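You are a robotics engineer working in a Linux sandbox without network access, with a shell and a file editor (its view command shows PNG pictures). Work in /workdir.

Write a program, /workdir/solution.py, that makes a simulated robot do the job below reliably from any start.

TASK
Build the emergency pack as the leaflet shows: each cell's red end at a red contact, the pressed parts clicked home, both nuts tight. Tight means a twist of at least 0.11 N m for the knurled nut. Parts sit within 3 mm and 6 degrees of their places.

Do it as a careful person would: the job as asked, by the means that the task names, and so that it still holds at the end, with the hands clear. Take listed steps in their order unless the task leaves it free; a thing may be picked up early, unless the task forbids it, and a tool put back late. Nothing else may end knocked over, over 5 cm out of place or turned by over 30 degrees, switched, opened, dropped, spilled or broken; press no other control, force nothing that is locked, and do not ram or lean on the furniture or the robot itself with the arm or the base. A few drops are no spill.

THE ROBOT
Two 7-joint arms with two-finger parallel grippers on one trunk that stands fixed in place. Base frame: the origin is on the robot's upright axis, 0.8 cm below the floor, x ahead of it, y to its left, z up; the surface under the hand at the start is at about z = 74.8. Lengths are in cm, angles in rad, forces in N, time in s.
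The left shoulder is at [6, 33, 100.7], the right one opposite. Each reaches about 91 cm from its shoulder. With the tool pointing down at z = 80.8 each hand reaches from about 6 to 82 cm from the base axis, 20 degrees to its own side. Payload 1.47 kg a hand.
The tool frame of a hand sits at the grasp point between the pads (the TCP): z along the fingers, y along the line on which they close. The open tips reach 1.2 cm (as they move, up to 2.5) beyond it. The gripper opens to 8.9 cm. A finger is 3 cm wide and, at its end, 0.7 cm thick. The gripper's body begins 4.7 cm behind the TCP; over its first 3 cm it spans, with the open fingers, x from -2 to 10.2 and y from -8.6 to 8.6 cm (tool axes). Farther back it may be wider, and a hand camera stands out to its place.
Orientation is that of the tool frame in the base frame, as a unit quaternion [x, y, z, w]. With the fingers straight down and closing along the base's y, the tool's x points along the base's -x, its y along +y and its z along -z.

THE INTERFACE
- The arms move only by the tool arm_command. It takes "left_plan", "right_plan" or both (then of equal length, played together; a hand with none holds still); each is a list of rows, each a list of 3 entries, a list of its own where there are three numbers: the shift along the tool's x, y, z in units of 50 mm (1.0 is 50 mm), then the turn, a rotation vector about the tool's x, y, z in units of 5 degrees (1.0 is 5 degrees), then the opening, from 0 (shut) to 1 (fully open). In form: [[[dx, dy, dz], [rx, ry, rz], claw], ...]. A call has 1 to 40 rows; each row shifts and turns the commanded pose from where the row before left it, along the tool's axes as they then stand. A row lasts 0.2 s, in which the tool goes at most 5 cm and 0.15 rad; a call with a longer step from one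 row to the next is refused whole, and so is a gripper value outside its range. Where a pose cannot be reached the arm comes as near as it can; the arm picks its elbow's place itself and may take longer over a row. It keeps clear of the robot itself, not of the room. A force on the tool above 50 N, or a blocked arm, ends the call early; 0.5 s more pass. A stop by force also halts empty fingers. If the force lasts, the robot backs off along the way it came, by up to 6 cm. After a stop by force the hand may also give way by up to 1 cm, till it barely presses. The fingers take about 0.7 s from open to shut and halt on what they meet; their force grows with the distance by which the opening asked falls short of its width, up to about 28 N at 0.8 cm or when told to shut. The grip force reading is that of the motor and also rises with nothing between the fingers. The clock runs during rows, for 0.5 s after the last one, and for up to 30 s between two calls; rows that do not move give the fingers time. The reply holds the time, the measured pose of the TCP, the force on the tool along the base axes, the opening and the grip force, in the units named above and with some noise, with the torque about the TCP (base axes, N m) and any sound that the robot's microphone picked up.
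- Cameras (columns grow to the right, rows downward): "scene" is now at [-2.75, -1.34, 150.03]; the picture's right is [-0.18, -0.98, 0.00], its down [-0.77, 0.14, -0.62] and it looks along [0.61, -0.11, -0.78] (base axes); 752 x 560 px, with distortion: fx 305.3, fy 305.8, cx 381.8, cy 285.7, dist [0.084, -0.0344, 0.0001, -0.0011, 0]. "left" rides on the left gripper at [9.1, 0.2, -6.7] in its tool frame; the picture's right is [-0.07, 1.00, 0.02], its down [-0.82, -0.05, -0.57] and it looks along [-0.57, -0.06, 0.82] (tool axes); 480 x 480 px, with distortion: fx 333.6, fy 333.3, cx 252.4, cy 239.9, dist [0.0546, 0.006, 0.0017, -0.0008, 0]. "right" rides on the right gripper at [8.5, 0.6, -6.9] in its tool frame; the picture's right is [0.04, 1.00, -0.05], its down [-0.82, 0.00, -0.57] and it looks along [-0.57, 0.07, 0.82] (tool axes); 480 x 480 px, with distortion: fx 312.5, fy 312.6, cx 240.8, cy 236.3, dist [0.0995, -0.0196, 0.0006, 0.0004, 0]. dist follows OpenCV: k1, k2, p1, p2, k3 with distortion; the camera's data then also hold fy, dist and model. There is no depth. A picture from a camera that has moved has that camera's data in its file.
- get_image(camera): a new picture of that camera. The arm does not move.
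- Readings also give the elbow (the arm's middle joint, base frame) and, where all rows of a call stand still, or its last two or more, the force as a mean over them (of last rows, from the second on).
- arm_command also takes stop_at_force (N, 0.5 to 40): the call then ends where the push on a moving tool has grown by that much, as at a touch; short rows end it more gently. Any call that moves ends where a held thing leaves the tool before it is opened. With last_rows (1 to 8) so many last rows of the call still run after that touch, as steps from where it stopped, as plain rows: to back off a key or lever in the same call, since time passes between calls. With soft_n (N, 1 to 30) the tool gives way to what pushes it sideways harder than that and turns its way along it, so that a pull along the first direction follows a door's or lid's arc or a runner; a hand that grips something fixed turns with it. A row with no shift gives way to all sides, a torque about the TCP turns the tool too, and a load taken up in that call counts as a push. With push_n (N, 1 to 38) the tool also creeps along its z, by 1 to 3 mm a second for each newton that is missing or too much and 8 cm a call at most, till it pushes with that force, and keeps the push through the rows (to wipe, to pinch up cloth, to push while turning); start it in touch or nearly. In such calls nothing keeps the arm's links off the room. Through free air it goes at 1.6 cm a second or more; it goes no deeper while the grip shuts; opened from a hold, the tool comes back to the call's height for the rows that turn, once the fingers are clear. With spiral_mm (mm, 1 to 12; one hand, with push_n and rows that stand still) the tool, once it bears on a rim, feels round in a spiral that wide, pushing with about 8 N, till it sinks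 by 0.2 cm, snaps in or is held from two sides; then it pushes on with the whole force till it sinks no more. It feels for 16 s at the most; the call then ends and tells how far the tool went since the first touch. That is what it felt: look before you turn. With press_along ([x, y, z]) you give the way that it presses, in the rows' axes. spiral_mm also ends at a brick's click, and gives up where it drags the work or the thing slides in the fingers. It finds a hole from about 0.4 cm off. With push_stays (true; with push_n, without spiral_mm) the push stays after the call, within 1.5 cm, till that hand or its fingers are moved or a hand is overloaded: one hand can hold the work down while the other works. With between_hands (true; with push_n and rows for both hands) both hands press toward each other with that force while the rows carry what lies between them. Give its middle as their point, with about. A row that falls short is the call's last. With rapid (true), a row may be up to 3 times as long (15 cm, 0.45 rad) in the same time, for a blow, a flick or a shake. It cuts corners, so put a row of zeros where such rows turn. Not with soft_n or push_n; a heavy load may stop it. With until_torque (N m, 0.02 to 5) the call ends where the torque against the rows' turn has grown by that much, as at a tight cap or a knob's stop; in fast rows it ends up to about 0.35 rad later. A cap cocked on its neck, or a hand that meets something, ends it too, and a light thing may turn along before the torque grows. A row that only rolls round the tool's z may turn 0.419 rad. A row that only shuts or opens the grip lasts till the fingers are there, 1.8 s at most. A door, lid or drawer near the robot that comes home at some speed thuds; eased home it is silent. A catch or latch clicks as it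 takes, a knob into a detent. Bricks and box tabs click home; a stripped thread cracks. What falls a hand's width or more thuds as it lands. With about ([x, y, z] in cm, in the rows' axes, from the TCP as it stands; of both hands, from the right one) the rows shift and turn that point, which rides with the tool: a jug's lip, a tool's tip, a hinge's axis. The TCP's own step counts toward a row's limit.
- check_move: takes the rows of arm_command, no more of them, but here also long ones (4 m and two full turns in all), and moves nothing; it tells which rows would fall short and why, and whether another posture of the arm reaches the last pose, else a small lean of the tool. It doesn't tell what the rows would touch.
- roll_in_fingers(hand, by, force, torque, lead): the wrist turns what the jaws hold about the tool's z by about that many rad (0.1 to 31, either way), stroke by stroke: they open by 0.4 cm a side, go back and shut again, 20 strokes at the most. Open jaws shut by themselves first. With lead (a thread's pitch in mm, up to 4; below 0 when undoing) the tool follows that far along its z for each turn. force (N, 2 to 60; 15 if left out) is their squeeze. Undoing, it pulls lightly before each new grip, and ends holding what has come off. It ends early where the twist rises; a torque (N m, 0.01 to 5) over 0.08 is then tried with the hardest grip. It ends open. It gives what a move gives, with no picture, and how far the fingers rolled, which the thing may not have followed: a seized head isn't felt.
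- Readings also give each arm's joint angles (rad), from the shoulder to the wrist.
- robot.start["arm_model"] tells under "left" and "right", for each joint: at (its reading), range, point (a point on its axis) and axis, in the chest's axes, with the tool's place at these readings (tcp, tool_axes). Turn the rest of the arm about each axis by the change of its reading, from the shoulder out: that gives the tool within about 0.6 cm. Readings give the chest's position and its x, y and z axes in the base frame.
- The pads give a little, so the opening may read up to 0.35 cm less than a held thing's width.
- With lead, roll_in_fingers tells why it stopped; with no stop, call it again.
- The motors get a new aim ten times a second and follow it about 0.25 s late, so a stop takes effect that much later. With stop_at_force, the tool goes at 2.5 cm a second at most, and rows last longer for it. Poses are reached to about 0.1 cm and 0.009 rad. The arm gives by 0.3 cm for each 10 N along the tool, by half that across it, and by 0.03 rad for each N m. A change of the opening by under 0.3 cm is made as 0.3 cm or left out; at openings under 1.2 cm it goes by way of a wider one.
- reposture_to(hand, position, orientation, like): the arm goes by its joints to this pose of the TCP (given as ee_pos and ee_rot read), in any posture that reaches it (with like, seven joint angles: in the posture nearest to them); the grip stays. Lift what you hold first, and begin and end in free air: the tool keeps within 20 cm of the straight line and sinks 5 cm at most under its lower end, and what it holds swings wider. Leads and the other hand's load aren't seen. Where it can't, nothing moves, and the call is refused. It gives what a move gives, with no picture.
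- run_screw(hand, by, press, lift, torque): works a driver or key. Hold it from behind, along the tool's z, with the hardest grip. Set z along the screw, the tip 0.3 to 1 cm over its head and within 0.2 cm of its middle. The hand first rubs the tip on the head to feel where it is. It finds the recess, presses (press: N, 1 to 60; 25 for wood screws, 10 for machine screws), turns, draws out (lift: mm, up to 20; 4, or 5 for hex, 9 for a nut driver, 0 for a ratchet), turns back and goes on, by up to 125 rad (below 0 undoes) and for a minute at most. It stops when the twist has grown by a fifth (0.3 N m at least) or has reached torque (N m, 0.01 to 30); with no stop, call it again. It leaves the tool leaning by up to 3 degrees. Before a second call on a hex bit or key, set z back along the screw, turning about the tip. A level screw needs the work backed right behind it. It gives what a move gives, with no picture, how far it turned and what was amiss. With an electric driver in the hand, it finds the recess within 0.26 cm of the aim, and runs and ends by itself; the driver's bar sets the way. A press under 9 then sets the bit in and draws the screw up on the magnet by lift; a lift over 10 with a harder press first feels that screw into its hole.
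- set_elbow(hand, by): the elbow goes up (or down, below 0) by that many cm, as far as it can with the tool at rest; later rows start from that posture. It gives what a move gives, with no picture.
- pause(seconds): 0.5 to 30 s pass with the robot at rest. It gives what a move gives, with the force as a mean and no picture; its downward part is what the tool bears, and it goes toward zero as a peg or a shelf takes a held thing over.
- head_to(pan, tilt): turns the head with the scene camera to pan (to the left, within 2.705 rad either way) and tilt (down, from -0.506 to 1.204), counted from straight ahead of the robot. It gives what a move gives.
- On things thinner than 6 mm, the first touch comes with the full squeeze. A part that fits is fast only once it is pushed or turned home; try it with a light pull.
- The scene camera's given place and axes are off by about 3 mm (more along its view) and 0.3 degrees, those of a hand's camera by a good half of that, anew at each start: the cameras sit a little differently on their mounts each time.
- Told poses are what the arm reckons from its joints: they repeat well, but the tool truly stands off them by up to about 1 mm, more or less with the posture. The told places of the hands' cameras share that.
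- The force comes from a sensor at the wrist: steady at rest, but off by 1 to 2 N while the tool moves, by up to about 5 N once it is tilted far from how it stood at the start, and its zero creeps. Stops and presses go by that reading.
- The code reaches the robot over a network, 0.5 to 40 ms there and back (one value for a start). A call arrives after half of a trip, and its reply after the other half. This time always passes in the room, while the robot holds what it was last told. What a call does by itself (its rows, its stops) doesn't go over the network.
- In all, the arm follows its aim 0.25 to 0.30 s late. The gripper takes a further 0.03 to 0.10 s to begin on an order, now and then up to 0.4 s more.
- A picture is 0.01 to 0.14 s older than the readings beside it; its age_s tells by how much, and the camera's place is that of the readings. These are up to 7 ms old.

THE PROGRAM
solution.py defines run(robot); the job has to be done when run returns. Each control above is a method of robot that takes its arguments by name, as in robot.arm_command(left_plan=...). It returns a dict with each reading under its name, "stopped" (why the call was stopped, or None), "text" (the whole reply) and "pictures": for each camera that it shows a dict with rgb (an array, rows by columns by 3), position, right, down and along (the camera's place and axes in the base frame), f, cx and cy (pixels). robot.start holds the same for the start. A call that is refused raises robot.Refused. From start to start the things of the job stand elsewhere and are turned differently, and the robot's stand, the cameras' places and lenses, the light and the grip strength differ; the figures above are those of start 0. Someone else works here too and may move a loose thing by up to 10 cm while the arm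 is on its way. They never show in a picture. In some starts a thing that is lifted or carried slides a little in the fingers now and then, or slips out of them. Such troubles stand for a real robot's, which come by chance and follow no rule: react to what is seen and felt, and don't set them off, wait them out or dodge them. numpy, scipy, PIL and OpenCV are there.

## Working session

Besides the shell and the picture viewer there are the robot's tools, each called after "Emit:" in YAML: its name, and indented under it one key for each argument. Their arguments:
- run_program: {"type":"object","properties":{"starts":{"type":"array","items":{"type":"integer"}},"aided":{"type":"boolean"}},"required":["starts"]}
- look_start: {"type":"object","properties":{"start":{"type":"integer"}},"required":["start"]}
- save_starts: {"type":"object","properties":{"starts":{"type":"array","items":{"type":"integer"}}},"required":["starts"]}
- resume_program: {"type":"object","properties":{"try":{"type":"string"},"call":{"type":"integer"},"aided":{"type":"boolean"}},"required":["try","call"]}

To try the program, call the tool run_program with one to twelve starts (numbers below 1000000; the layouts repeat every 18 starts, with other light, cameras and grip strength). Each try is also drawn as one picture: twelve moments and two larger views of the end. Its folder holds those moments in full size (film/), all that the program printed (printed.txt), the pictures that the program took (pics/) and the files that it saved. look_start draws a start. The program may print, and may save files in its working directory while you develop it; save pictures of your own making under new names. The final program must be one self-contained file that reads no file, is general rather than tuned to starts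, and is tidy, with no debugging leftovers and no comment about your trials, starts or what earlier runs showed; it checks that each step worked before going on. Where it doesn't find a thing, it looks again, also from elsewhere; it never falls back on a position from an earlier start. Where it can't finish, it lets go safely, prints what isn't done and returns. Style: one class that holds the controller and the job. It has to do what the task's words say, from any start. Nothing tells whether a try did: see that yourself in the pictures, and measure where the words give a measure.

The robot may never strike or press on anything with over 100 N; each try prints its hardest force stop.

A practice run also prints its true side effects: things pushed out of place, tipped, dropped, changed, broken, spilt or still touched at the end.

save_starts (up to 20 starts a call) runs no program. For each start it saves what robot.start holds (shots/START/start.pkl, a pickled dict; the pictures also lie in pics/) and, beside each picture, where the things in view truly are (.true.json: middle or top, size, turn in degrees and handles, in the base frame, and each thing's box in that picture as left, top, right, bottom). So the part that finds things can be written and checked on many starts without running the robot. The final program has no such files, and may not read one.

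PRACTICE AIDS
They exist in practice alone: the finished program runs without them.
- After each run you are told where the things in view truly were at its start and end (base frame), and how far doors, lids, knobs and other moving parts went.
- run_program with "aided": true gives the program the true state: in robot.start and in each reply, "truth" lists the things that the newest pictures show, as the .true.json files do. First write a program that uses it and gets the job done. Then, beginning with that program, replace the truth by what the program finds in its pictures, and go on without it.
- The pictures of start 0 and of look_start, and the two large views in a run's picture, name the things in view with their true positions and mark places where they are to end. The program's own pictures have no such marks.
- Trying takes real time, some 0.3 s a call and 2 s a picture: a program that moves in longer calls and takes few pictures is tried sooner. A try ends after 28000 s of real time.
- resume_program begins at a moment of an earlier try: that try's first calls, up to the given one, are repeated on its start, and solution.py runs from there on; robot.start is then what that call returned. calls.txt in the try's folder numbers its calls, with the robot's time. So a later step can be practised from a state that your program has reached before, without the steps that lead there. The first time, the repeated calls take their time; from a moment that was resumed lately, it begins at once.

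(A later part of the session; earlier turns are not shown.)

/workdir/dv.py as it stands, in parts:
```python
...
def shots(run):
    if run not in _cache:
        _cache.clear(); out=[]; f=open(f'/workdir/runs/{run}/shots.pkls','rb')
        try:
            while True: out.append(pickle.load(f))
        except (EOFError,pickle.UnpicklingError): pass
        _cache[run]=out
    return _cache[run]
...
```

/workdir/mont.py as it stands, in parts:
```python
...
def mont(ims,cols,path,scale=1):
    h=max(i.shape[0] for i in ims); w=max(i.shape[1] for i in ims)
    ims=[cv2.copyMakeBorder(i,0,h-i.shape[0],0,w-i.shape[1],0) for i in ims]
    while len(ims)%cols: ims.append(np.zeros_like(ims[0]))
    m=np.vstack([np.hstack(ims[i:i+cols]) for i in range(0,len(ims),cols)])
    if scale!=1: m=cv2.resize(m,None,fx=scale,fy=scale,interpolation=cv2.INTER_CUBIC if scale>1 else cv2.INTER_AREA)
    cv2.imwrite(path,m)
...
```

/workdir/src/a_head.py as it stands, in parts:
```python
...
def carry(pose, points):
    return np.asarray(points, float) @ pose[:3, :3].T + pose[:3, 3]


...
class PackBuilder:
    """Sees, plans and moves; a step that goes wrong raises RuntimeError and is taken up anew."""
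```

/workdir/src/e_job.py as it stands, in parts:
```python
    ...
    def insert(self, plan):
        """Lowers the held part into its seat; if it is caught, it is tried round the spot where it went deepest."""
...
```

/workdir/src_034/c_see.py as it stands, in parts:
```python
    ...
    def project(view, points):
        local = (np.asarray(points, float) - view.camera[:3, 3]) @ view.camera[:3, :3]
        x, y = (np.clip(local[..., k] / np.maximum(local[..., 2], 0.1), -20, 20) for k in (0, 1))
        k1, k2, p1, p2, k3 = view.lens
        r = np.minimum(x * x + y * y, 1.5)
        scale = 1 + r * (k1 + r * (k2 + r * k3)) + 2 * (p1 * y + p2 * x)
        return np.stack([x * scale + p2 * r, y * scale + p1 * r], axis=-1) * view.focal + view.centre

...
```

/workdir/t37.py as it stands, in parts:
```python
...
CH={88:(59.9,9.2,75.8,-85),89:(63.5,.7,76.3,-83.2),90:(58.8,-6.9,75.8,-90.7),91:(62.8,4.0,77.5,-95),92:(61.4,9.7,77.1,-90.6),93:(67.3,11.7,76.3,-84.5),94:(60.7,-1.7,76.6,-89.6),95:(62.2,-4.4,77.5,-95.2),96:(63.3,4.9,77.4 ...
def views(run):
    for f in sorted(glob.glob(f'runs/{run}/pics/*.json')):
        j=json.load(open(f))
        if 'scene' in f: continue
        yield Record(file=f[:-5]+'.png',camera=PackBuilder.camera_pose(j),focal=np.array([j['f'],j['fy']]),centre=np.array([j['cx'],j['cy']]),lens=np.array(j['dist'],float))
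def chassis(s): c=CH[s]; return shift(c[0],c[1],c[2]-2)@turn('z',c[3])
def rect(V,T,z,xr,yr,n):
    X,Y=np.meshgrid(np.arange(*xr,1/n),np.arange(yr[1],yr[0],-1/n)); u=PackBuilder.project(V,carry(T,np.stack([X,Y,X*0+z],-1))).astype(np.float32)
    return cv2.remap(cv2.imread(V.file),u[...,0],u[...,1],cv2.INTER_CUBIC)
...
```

View /workdir/v/a.png

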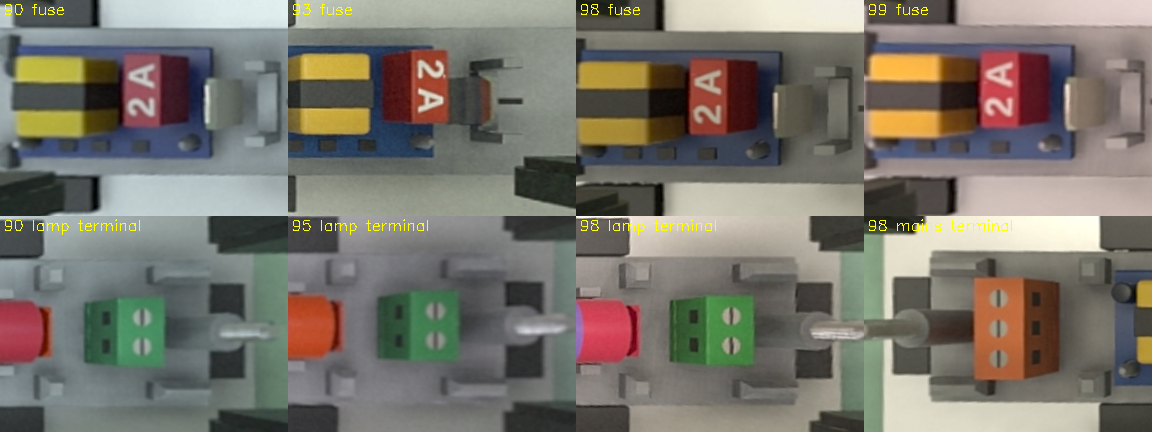

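```bash
cd /workdir; for r in 003_start1 005_start1 006_start1; do ls runs/$r/pics/*.png | wc -l; done; cat > /tmp/v3.py <<'EOF'
import sys; sys.path.insert(0,'/workdir')
from t37 import *
L=shots('033_start1')[20]['state']['leaflet'].pose
n=36; U,W=np.meshgrid(np.arange(-21,21,1/n),np.arange(30,0,-1/n)); P=carry(L,np.stack([U,W*.5,W*.866],-1))
best=np.zeros(U.shape); out=np.zeros((*U.shape,3),np.uint8); nrm=L[:3,:3]@(0,-.866,.5)
for run in('003_start1','005_start1','006_start1'):
    for V in views(run):
        d=P-V.camera[:3,3]; r=norm(d,axis=2); u=PackBuilder.project(V,P).astype(np.float32)
        q=-(d@nrm)/r**3*((u>5)&(u<(475,300))).all(2)*(d@V.camera[:3,2]>0); m=q>best
        if m.any(): out[m]=cv2.remap(cv2.imread(V.file),u[...,0],u[...,1],cv2.INTER_CUBIC)[m]; best[m]=q[m]
cv2.imwrite('v/a.png',out)
EOF
python3 /tmp/v3.py
```

```text
24
33
18
```

View /workdir/v/a.png

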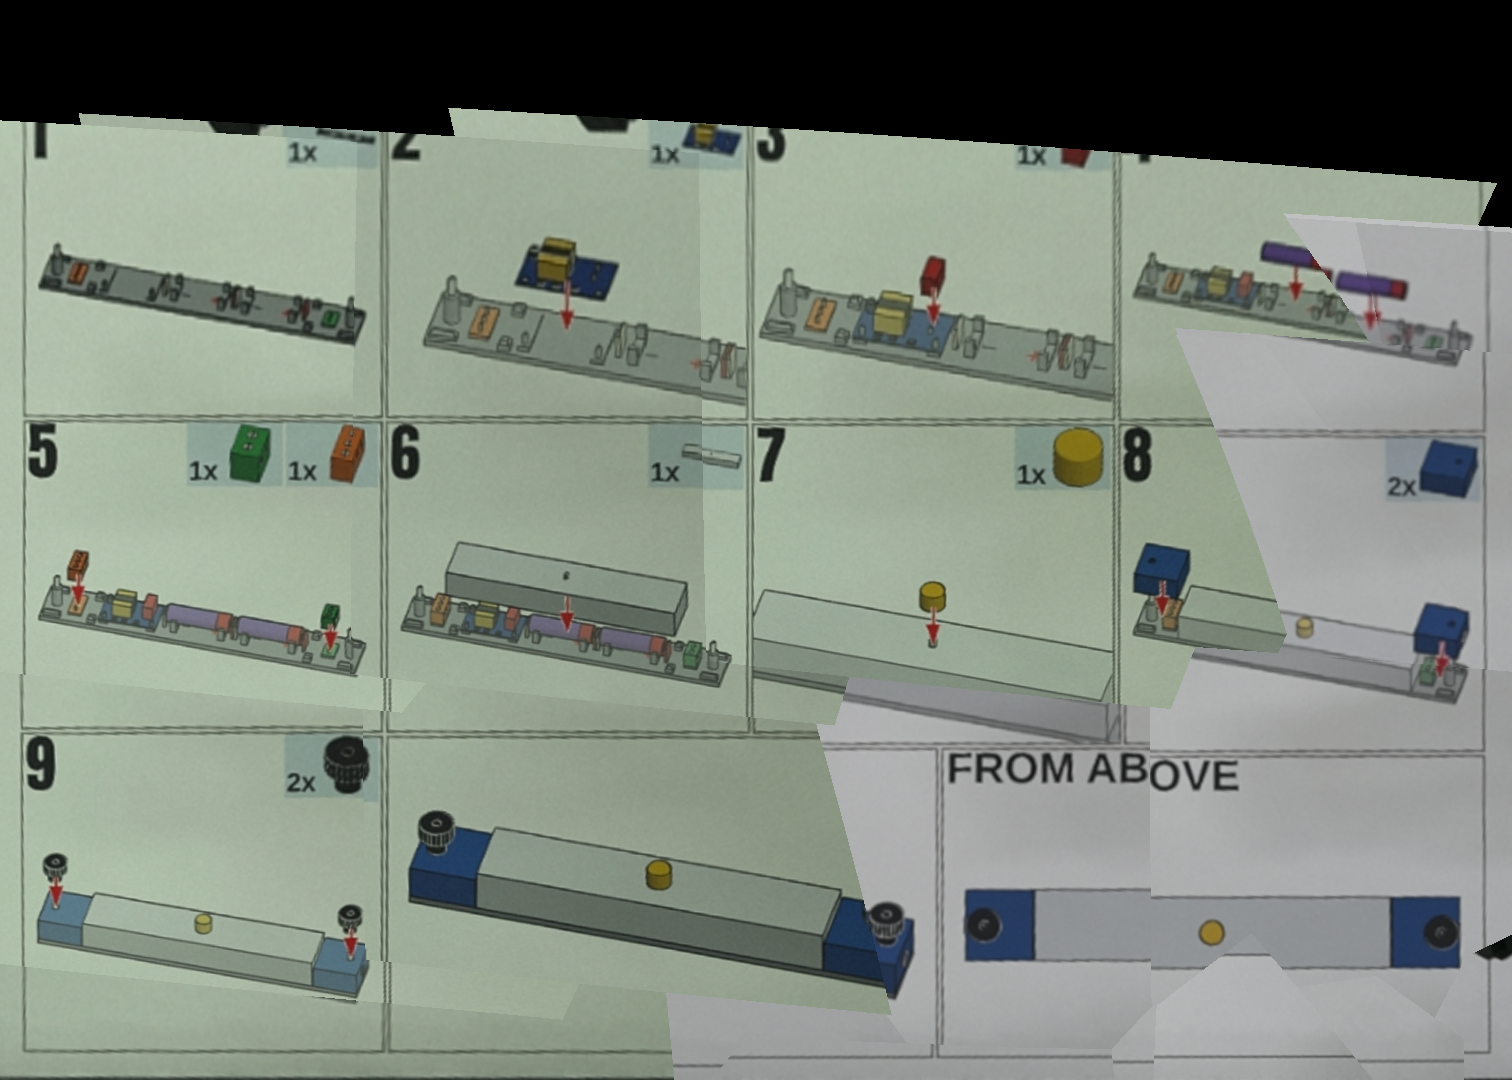

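```bash
cd /workdir && cmp solution.py runs/034_start88/solution.py && echo same && grep -nE "open\(|pickle|truth|import |^class |^def run|print\(" solution.py
```

```text
same
10:from functools import cache
11:from itertools import product
12:from types import SimpleNamespace as Record
14:import cv2
15:import numpy as np
16:from numpy.linalg import inv, norm
17:from scipy.spatial.transform import Rotation
328:class PackBuilder:
1350:            print(f"{name}: it is fast, but not clearly seen in its seat")
1492:                print(f"{name}: {trouble}")
1502:            print("The pack is built.")
1504:            print(f"Stopped: {trouble}. Not done: {', '.join(name for name, _ in STEPS[len(self.mounted):])}.")
1510:            print(f"The hands could not be drawn back: {trouble}.")
1513:def run(robot):
```

Emit:
run_program:
  starts: [100,101,102,103,104,105]

```text
start 100: the program ran to its end; ended at 1222 s after 613 calls; force stops 0; side effects: none; picture: runs/040_start100/film.png
truly, at the start (base frame, cm): end cover middle [61.1, -18.7, 76.0], turned 95.0 degrees; end cover middle [67.5, 26.4, 76.0], turned 95.0 degrees; charger board middle [68.3, -17.0, 75.6], turned 12.0 degrees; plug-in fuse middle [74.7, -29.7, 75.3], turned -52.0 degrees; battery cell middle [68.0, 51.4, 75.7], turned -148.0 degrees; battery cell middle [81.1, 45.0, 75.7], turned -126.0 degrees; mains terminal middle [47.8, 18.3, 75.5], turned -10.0 degrees; lamp terminal middle [76.7, -18.6, 75.5], turned -36.0 degrees; long hood middle [73.3, 8.6, 76.6], turned -88.0 degrees; test button middle [56.3, 35.5, 75.4], turned -171.0 degrees; knurled nut middle [79.9, -6.9, 75.9], turned -77.0 degrees; knurled nut middle [65.8, -33.2, 75.9], turned 9.0 degrees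; pack chassis middle [61.9, 5.2, 77.4], turned -84.0 degrees
truly, at the end (base frame, cm): end cover middle [63.4, -8.7, 77.1], turned -85.0 degrees; end cover middle [60.4, 19.0, 77.1], turned 96.0 degrees; long hood middle [61.9, 5.1, 77.7], turned -84.0 degrees; test button middle [61.9, 5.1, 79.5], turned -158.0 degrees; knurled nut middle [60.3, 20.0, 79.4], turned -64.0 degrees; knurled nut middle [63.5, -9.7, 79.4], turned 9.0 degrees
The pack is built.

start 101: the program ran to its end; ended at 1427 s after 747 calls; force stops 0; side effects: none; picture: runs/040_start101/film.png
truly, at the start (base frame, cm): end cover middle [60.8, -21.3, 75.6], turned -114.0 degrees; end cover middle [62.1, -36.4, 75.6], turned -123.0 degrees; charger board middle [70.7, 28.0, 75.2], turned -47.0 degrees; plug-in fuse middle [71.0, -18.5, 74.9], turned -129.0 degrees; battery cell middle [51.2, 46.6, 75.3], turned 4.0 degrees; battery cell middle [67.5, 33.8, 75.3], turned 176.0 degrees; mains terminal middle [91.8, -18.8, 75.2], turned 164.0 degrees; lamp terminal middle [60.9, 27.1, 75.2], turned -49.0 degrees; long hood middle [72.3, 9.5, 76.3], turned -83.0 degrees; test button middle [49.2, 31.1, 75.0], turned 18.0 degrees; knurled nut middle [76.9, -28.6, 75.5], turned 122.0 degrees; knurled nut middle [73.7, -12.2, 75.5], turned -20.0 degrees; pack chassis middle [65.7, 4.2, 77.0], turned -85.0 degrees
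truly, at the end (base frame, cm): end cover middle [64.3, 17.9, 76.7], turned 95.0 degrees; end cover middle [67.0, -9.7, 76.7], turned -85.0 degrees; long hood middle [65.6, 4.2, 77.4], turned -85.0 degrees; test button middle [65.6, 4.2, 79.1], turned 23.0 degrees; knurled nut middle [67.0, -10.7, 79.0], turned 154.0 degrees; knurled nut middle [64.2, 19.0, 79.0], turned 44.0 degrees
lamp terminal: it is not where it was seen
hood: it slipped out of the fingers
nut: it slid in the fingers
The pack is built.

start 102: the program ran to its end; ended at 1126 s after 565 calls; force stops 0; side effects: none; picture: runs/040_start102/film.png
truly, at the start (base frame, cm): end cover middle [34.5, -15.4, 75.9], turned 143.0 degrees; end cover middle [46.6, -15.7, 75.9], turned 69.0 degrees; charger board middle [64.9, 37.4, 75.6], turned 27.0 degrees; plug-in fuse middle [88.6, 26.2, 75.2], turned 160.0 degrees; battery cell middle [63.9, 28.5, 75.6], turned -69.0 degrees; battery cell middle [78.1, 13.9, 75.6], turned -98.0 degrees; mains terminal middle [49.3, 0.2, 75.5], turned -128.0 degrees; lamp terminal middle [67.2, -38.9, 75.5], turned 119.0 degrees; long hood middle [73.9, -14.1, 76.6], turned 81.0 degrees; test button middle [58.2, -35.3, 75.3], turned -141.0 degrees; knurled nut middle [52.7, -6.0, 75.8], turned -10.0 degrees; knurled nut middle [76.4, -46.9, 75.8], turned -73.0 degrees; pack chassis middle [62.5, -8.5, 77.3], turned -97.0 degrees
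truly, at the end (base frame, cm): end cover middle [64.2, 5.2, 77.0], turned 83.0 degrees; end cover middle [60.9, -22.3, 77.0], turned -97.0 degrees; long hood middle [62.5, -8.6, 77.7], turned 83.0 degrees; test button middle [62.5, -8.6, 79.5], turned -103.0 degrees; knurled nut middle [64.3, 6.2, 79.3], turned -15.0 degrees; knurled nut middle [60.7, -23.3, 79.3], turned -54.0 degrees
The pack is built.

start 103: the program ran to its end; ended at 1486 s after 798 calls; force stops 0; side effects: none; picture: runs/040_start103/film.png
truly, at the start (base frame, cm): end cover middle [39.2, -35.7, 76.0], turned -158.0 degrees; end cover middle [47.9, -7.1, 76.0], turned -25.0 degrees; charger board middle [44.0, 17.6, 75.6], turned -151.0 degrees; plug-in fuse middle [53.5, 16.8, 75.3], turned -82.0 degrees; battery cell middle [60.7, 24.7, 75.7], turned 117.0 degrees; battery cell middle [75.8, 32.5, 76.2], turned -84.0 degrees; mains terminal middle [64.3, -28.4, 75.6], turned 59.0 degrees; lamp terminal middle [53.2, -24.8, 75.6], turned -126.0 degrees; long hood middle [72.7, 9.3, 76.7], turned 73.0 degrees; test button middle [68.4, 41.5, 75.4], turned 35.0 degrees; knurled nut middle [51.6, 7.3, 75.9], turned -62.0 degrees; knurled nut middle [65.9, -35.4, 75.9], turned -27.0 degrees; pack chassis middle [61.0, -4.4, 77.4], turned -95.0 degrees
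truly, at the end (base frame, cm): end cover middle [59.8, -18.3, 77.1], turned -95.0 degrees; end cover middle [62.3, 9.4, 77.1], turned 85.0 degrees; long hood middle [61.0, -4.5, 77.8], turned 85.0 degrees; test button middle [61.0, -4.5, 79.5], turned 20.0 degrees; knurled nut middle [62.4, 10.4, 79.4], turned -50.0 degrees; knurled nut middle [59.6, -19.3, 79.4], turned -36.0 degrees
fuse: it slipped out of the fingers
fuse: it slipped out of the fingers
fuse: it slipped out of the fingers
cover: it slid in the fingers
cover: it slid in the fingers
The pack is built.

start 104: the program ran to its end; ended at 1094 s after 553 calls; force stops 0; side effects: none; picture: runs/040_start104/film.png
truly, at the start (base frame, cm): end cover middle [55.2, -16.4, 74.6], turned -136.0 degrees; end cover middle [74.2, -23.3, 74.6], turned -108.0 degrees; charger board middle [52.4, 39.4, 74.2], turned 160.0 degrees; plug-in fuse middle [50.7, 2.6, 73.9], turned 176.0 degrees; battery cell middle [68.3, 31.0, 74.3], turned 148.0 degrees; battery cell middle [72.9, 39.3, 74.3], turned 64.0 degrees; mains terminal middle [46.7, 18.7, 74.2], turned -39.0 degrees; lamp terminal middle [81.1, -14.3, 74.2], turned -170.0 degrees; long hood middle [71.6, 14.1, 75.3], turned -98.0 degrees; test button middle [49.6, 47.7, 74.0], turned -38.0 degrees; knurled nut middle [69.2, -5.6, 74.5], turned -50.0 degrees; knurled nut middle [69.4, -9.5, 74.5], turned -179.0 degrees; pack chassis middle [58.4, 10.8, 76.0], turned -89.0 degrees
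truly, at the end (base frame, cm): end cover middle [58.1, 24.6, 75.7], turned 91.0 degrees; end cover middle [58.7, -3.2, 75.7], turned -89.0 degrees; long hood middle [58.4, 10.7, 76.4], turned -89.0 degrees; test button middle [58.4, 10.7, 78.1], turned -41.0 degrees; knurled nut middle [58.1, 25.6, 78.0], turned -32.0 degrees; knurled nut middle [58.7, -4.2, 78.0], turned 136.0 degrees
The pack is built.

start 105: the program ran to its end; ended at 1040 s after 512 calls; force stops 0; side effects: none; picture: runs/040_start105/film.png
truly, at the start (base frame, cm): end cover middle [73.8, 54.2, 75.9], turned -18.0 degrees; end cover middle [54.4, -13.7, 75.9], turned -5.0 degrees; charger board middle [43.1, 41.8, 75.5], turned -94.0 degrees; plug-in fuse middle [35.9, -27.7, 75.2], turned -142.0 degrees; battery cell middle [67.5, 29.6, 75.6], turned -132.0 degrees; battery cell middle [67.9, 40.0, 75.9], turned 108.0 degrees; mains terminal middle [74.3, 1.9, 75.5], turned -139.0 degrees; lamp terminal middle [54.2, -25.4, 75.5], turned 48.0 degrees; long hood middle [67.1, 10.9, 76.6], turned 101.0 degrees; test button middle [72.9, 18.8, 75.3], turned -165.0 degrees; knurled nut middle [46.5, 10.2, 75.8], turned 5.0 degrees; knurled nut middle [67.2, -7.8, 75.8], turned -70.0 degrees; pack chassis middle [57.0, 11.5, 77.3], turned -89.0 degrees
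truly, at the end (base frame, cm): end cover middle [56.7, 25.3, 77.0], turned 91.0 degrees; end cover middle [57.1, -2.5, 77.0], turned -89.0 degrees; long hood middle [56.9, 11.4, 77.7], turned 91.0 degrees; test button middle [56.9, 11.4, 79.4], turned -149.0 degrees; knurled nut middle [56.7, 26.3, 79.3], turned -9.0 degrees; knurled nut middle [57.2, -3.5, 79.3], turned -86.0 degrees
The pack is built.
```

```bash
cd /workdir; python3 - <<'EOF'
import numpy as np
R={100:((61.9,5.2,77.4,-84),[(63.4,-8.7,77.1,-85),(60.4,19.0,77.1,96)],(61.9,5.1,77.7,-84),(61.9,5.1,79.5),[(60.3,20.0,79.4),(63.5,-9.7,79.4)]),
101:((65.7,4.2,77.0,-85),[(64.3,17.9,76.7,95),(67.0,-9.7,76.7,-85)],(65.6,4.2,77.4,-85),(65.6,4.2,79.1),[(67.0,-10.7,79.0),(64.2,19.0,79.0)]),
102:((62.5,-8.5,77.3,-97),[(64.2,5.2,77.0,83),(60.9,-22.3,77.0,-97)],(62.5,-8.6,77.7,83),(62.5,-8.6,79.5),[(64.3,6.2,79.3),(60.7,-23.3,79.3)]),
103:((61.0,-4.4,77.4,-95),[(59.8,-18.3,77.1,-95),(62.3,9.4,77.1,85)],(61.0,-4.5,77.8,85),(61.0,-4.5,79.5),[(62.4,10.4,79.4),(59.6,-19.3,79.4)]),
104:((58.4,10.8,76.0,-89),[(58.1,24.6,75.7,91),(58.7,-3.2,75.7,-89)],(58.4,10.7,76.4,-89),(58.4,10.7,78.1),[(58.1,25.6,78.0),(58.7,-4.2,78.0)]),
105:((57.0,11.5,77.3,-89),[(56.7,25.3,77.0,91),(57.1,-2.5,77.0,-89)],(56.9,11.4,77.7,91),(56.9,11.4,79.4),[(56.7,26.3,79.3),(57.2,-3.5,79.3)])}
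for s,(c,cov,h,b,n) in R.items():
    u=np.array([np.cos(np.radians(c[3])),np.sin(np.radians(c[3])),0]); e=lambda p,x,z:min(np.linalg.norm(np.subtract(p[:3],c[:3])-k*x*u-(0,0,z)) for k in(1,-1))
    print(s,'worst mm %.1f'%(10*max([e(p,13.9,-.3) for p in cov]+[e(h,0,.35),e(b,0,2.1)]+[e(p,14.9,2.0) for p in n])),'worst deg',max(abs((p[3]-c[3]+90)%180-90) for p in cov+[h]))
EOF
cat runs/034_*/printed.txt runs/040_*/printed.txt | sed 's/^[a-z ]*: //' | sort | uniq -c; grep -lE "slipped|slid" runs/034_*/printed.txt runs/040_*/printed.txt | wc -l
for d in runs/023_* runs/024_* runs/025_*; do grep -q "pack is built" $d/printed.txt 2>/dev/null || echo "not built $d"; done
cat > /tmp/v4.py <<'EOF'
import sys; sys.path.insert(0,'/workdir')
from t37 import *
CH.clear(); CH.update({100:(61.9,5.15,77.4,-83.9),101:(65.6,4.15,77,-84.6),102:(62.5,-8.55,77.3,-97),103:(61,-4.45,77.4,-95.3),104:(58.4,10.7,76,-88.8),105:(56.95,11.4,77.3,-89)})
ims=[]
for s in CH:
    T=chassis(s); vs=list(views(f'040_start{s}')); k=0
    for x in (-7.7,-5.6,-.42,6.78,-12.8,12.8):
        def ok(V):
            p=carry(inv(T),V.camera[:3,3]); d=V.camera[:3,2]@T[:3,:3]
            return abs(p[1])<2.5 and 7.5<abs(p[0]-x)<10.3 and d[0]*(x-p[0])>0 and abs(d[1])<.2 and p[2]<17.5
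        k=next(i for i in range(k+2,len(vs)) if ok(vs[i]) and ok(vs[i-1]) and vs[i].camera[2,3]>vs[i-1].camera[2,3]+.5)
        if x==-7.7: continue
        im=rect(vs[k],T,2,(x-4.5,x+4.5),(-2.3,2.3),28)[:128,:252]; im=(255*(im/255)**.75).astype(np.uint8); im[-2:]=im[:,-2:]=255; cv2.putText(im,f'{s}',(3,14),0,.5,(0,255,255),1); ims.append(im)
mont(ims,5,'v/a.png',1)
EOF
python3 /tmp/v4.py; cmp solution.py runs/040_start105/solution.py && echo final-in-place
```

```text
100 worst mm 1.1 worst deg 1
101 worst mm 2.4 worst deg 0
102 worst mm 1.4 worst deg 0
103 worst mm 1.2 worst deg 0
104 worst mm 1.2 worst deg 0
105 worst mm 1.8 worst deg 0
     18 The pack is built.
      2 it is not where it was seen
     11 it slid in the fingers
     15 it slipped out of the fingers
      2 the fingers did not close on it
      1 there is no clear way for the arm
8
not built runs/023_start63
not built runs/024_start66
not built runs/024_start71
not built runs/024_start73
not built runs/024_start74
not built runs/024_start75
not built runs/025_start76
final-in-place
```

View /workdir/v/a.png

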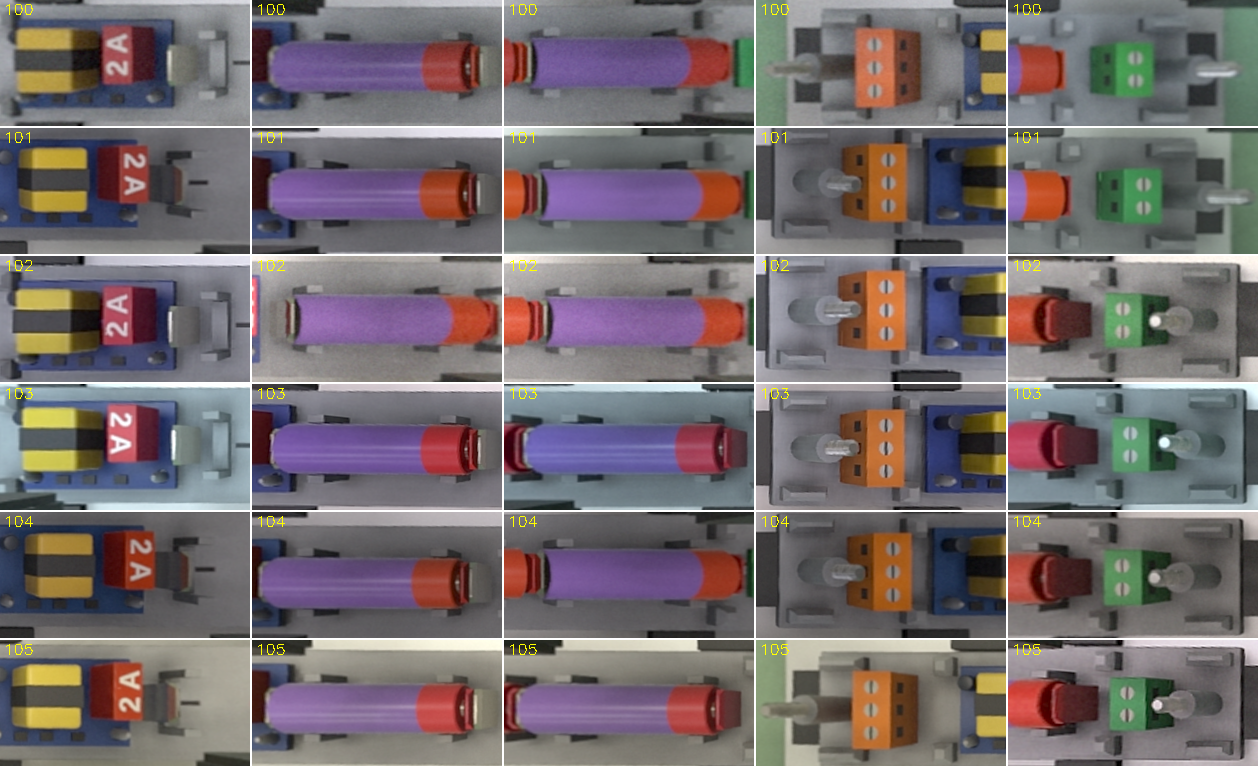

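```bash
cd /workdir && for s in 66 71 73; do echo == $s; ls runs/024_start$s | tr '\n' ' '; tail -n 3 runs/024_start$s/printed.txt 2>&1 | cut -c1-200; tail -n 2 runs/024_start$s/log.txt 2>&1 | cut -c1-160; done; grep -l "pack is built" runs/02[345]_*/printed.txt | wc -l
```

```text
== 66
log.txt pics printed.txt shots.pkls solution.py 42/10 t72   pack right moved (-0.04,0.15,0.10 yaw -0.1 tilt 0.0) sup 0.82
42/10 t72 table 73.64 [] [0.08 0.01 0.05]
== 71
log.txt pics printed.txt shots.pkls solution.py 42/10 t71   pack right moved (-0.02,-0.01,-0.01 yaw 0.0 tilt 0.0) sup 0.82
42/10 t71 table 73.08 [] [-0.01  0.01 -0.01]
== 73
calls.txt film film.png log.txt pics printed.txt shots.pkls solution.py 41/10 t75   pack right moved (-0.06,-0.19,-0.04 yaw -0.3 tilt 0.0) sup 0.79
41/10 t75 table 74.04 [] [-0.09  0.04 -0.02]
29
```

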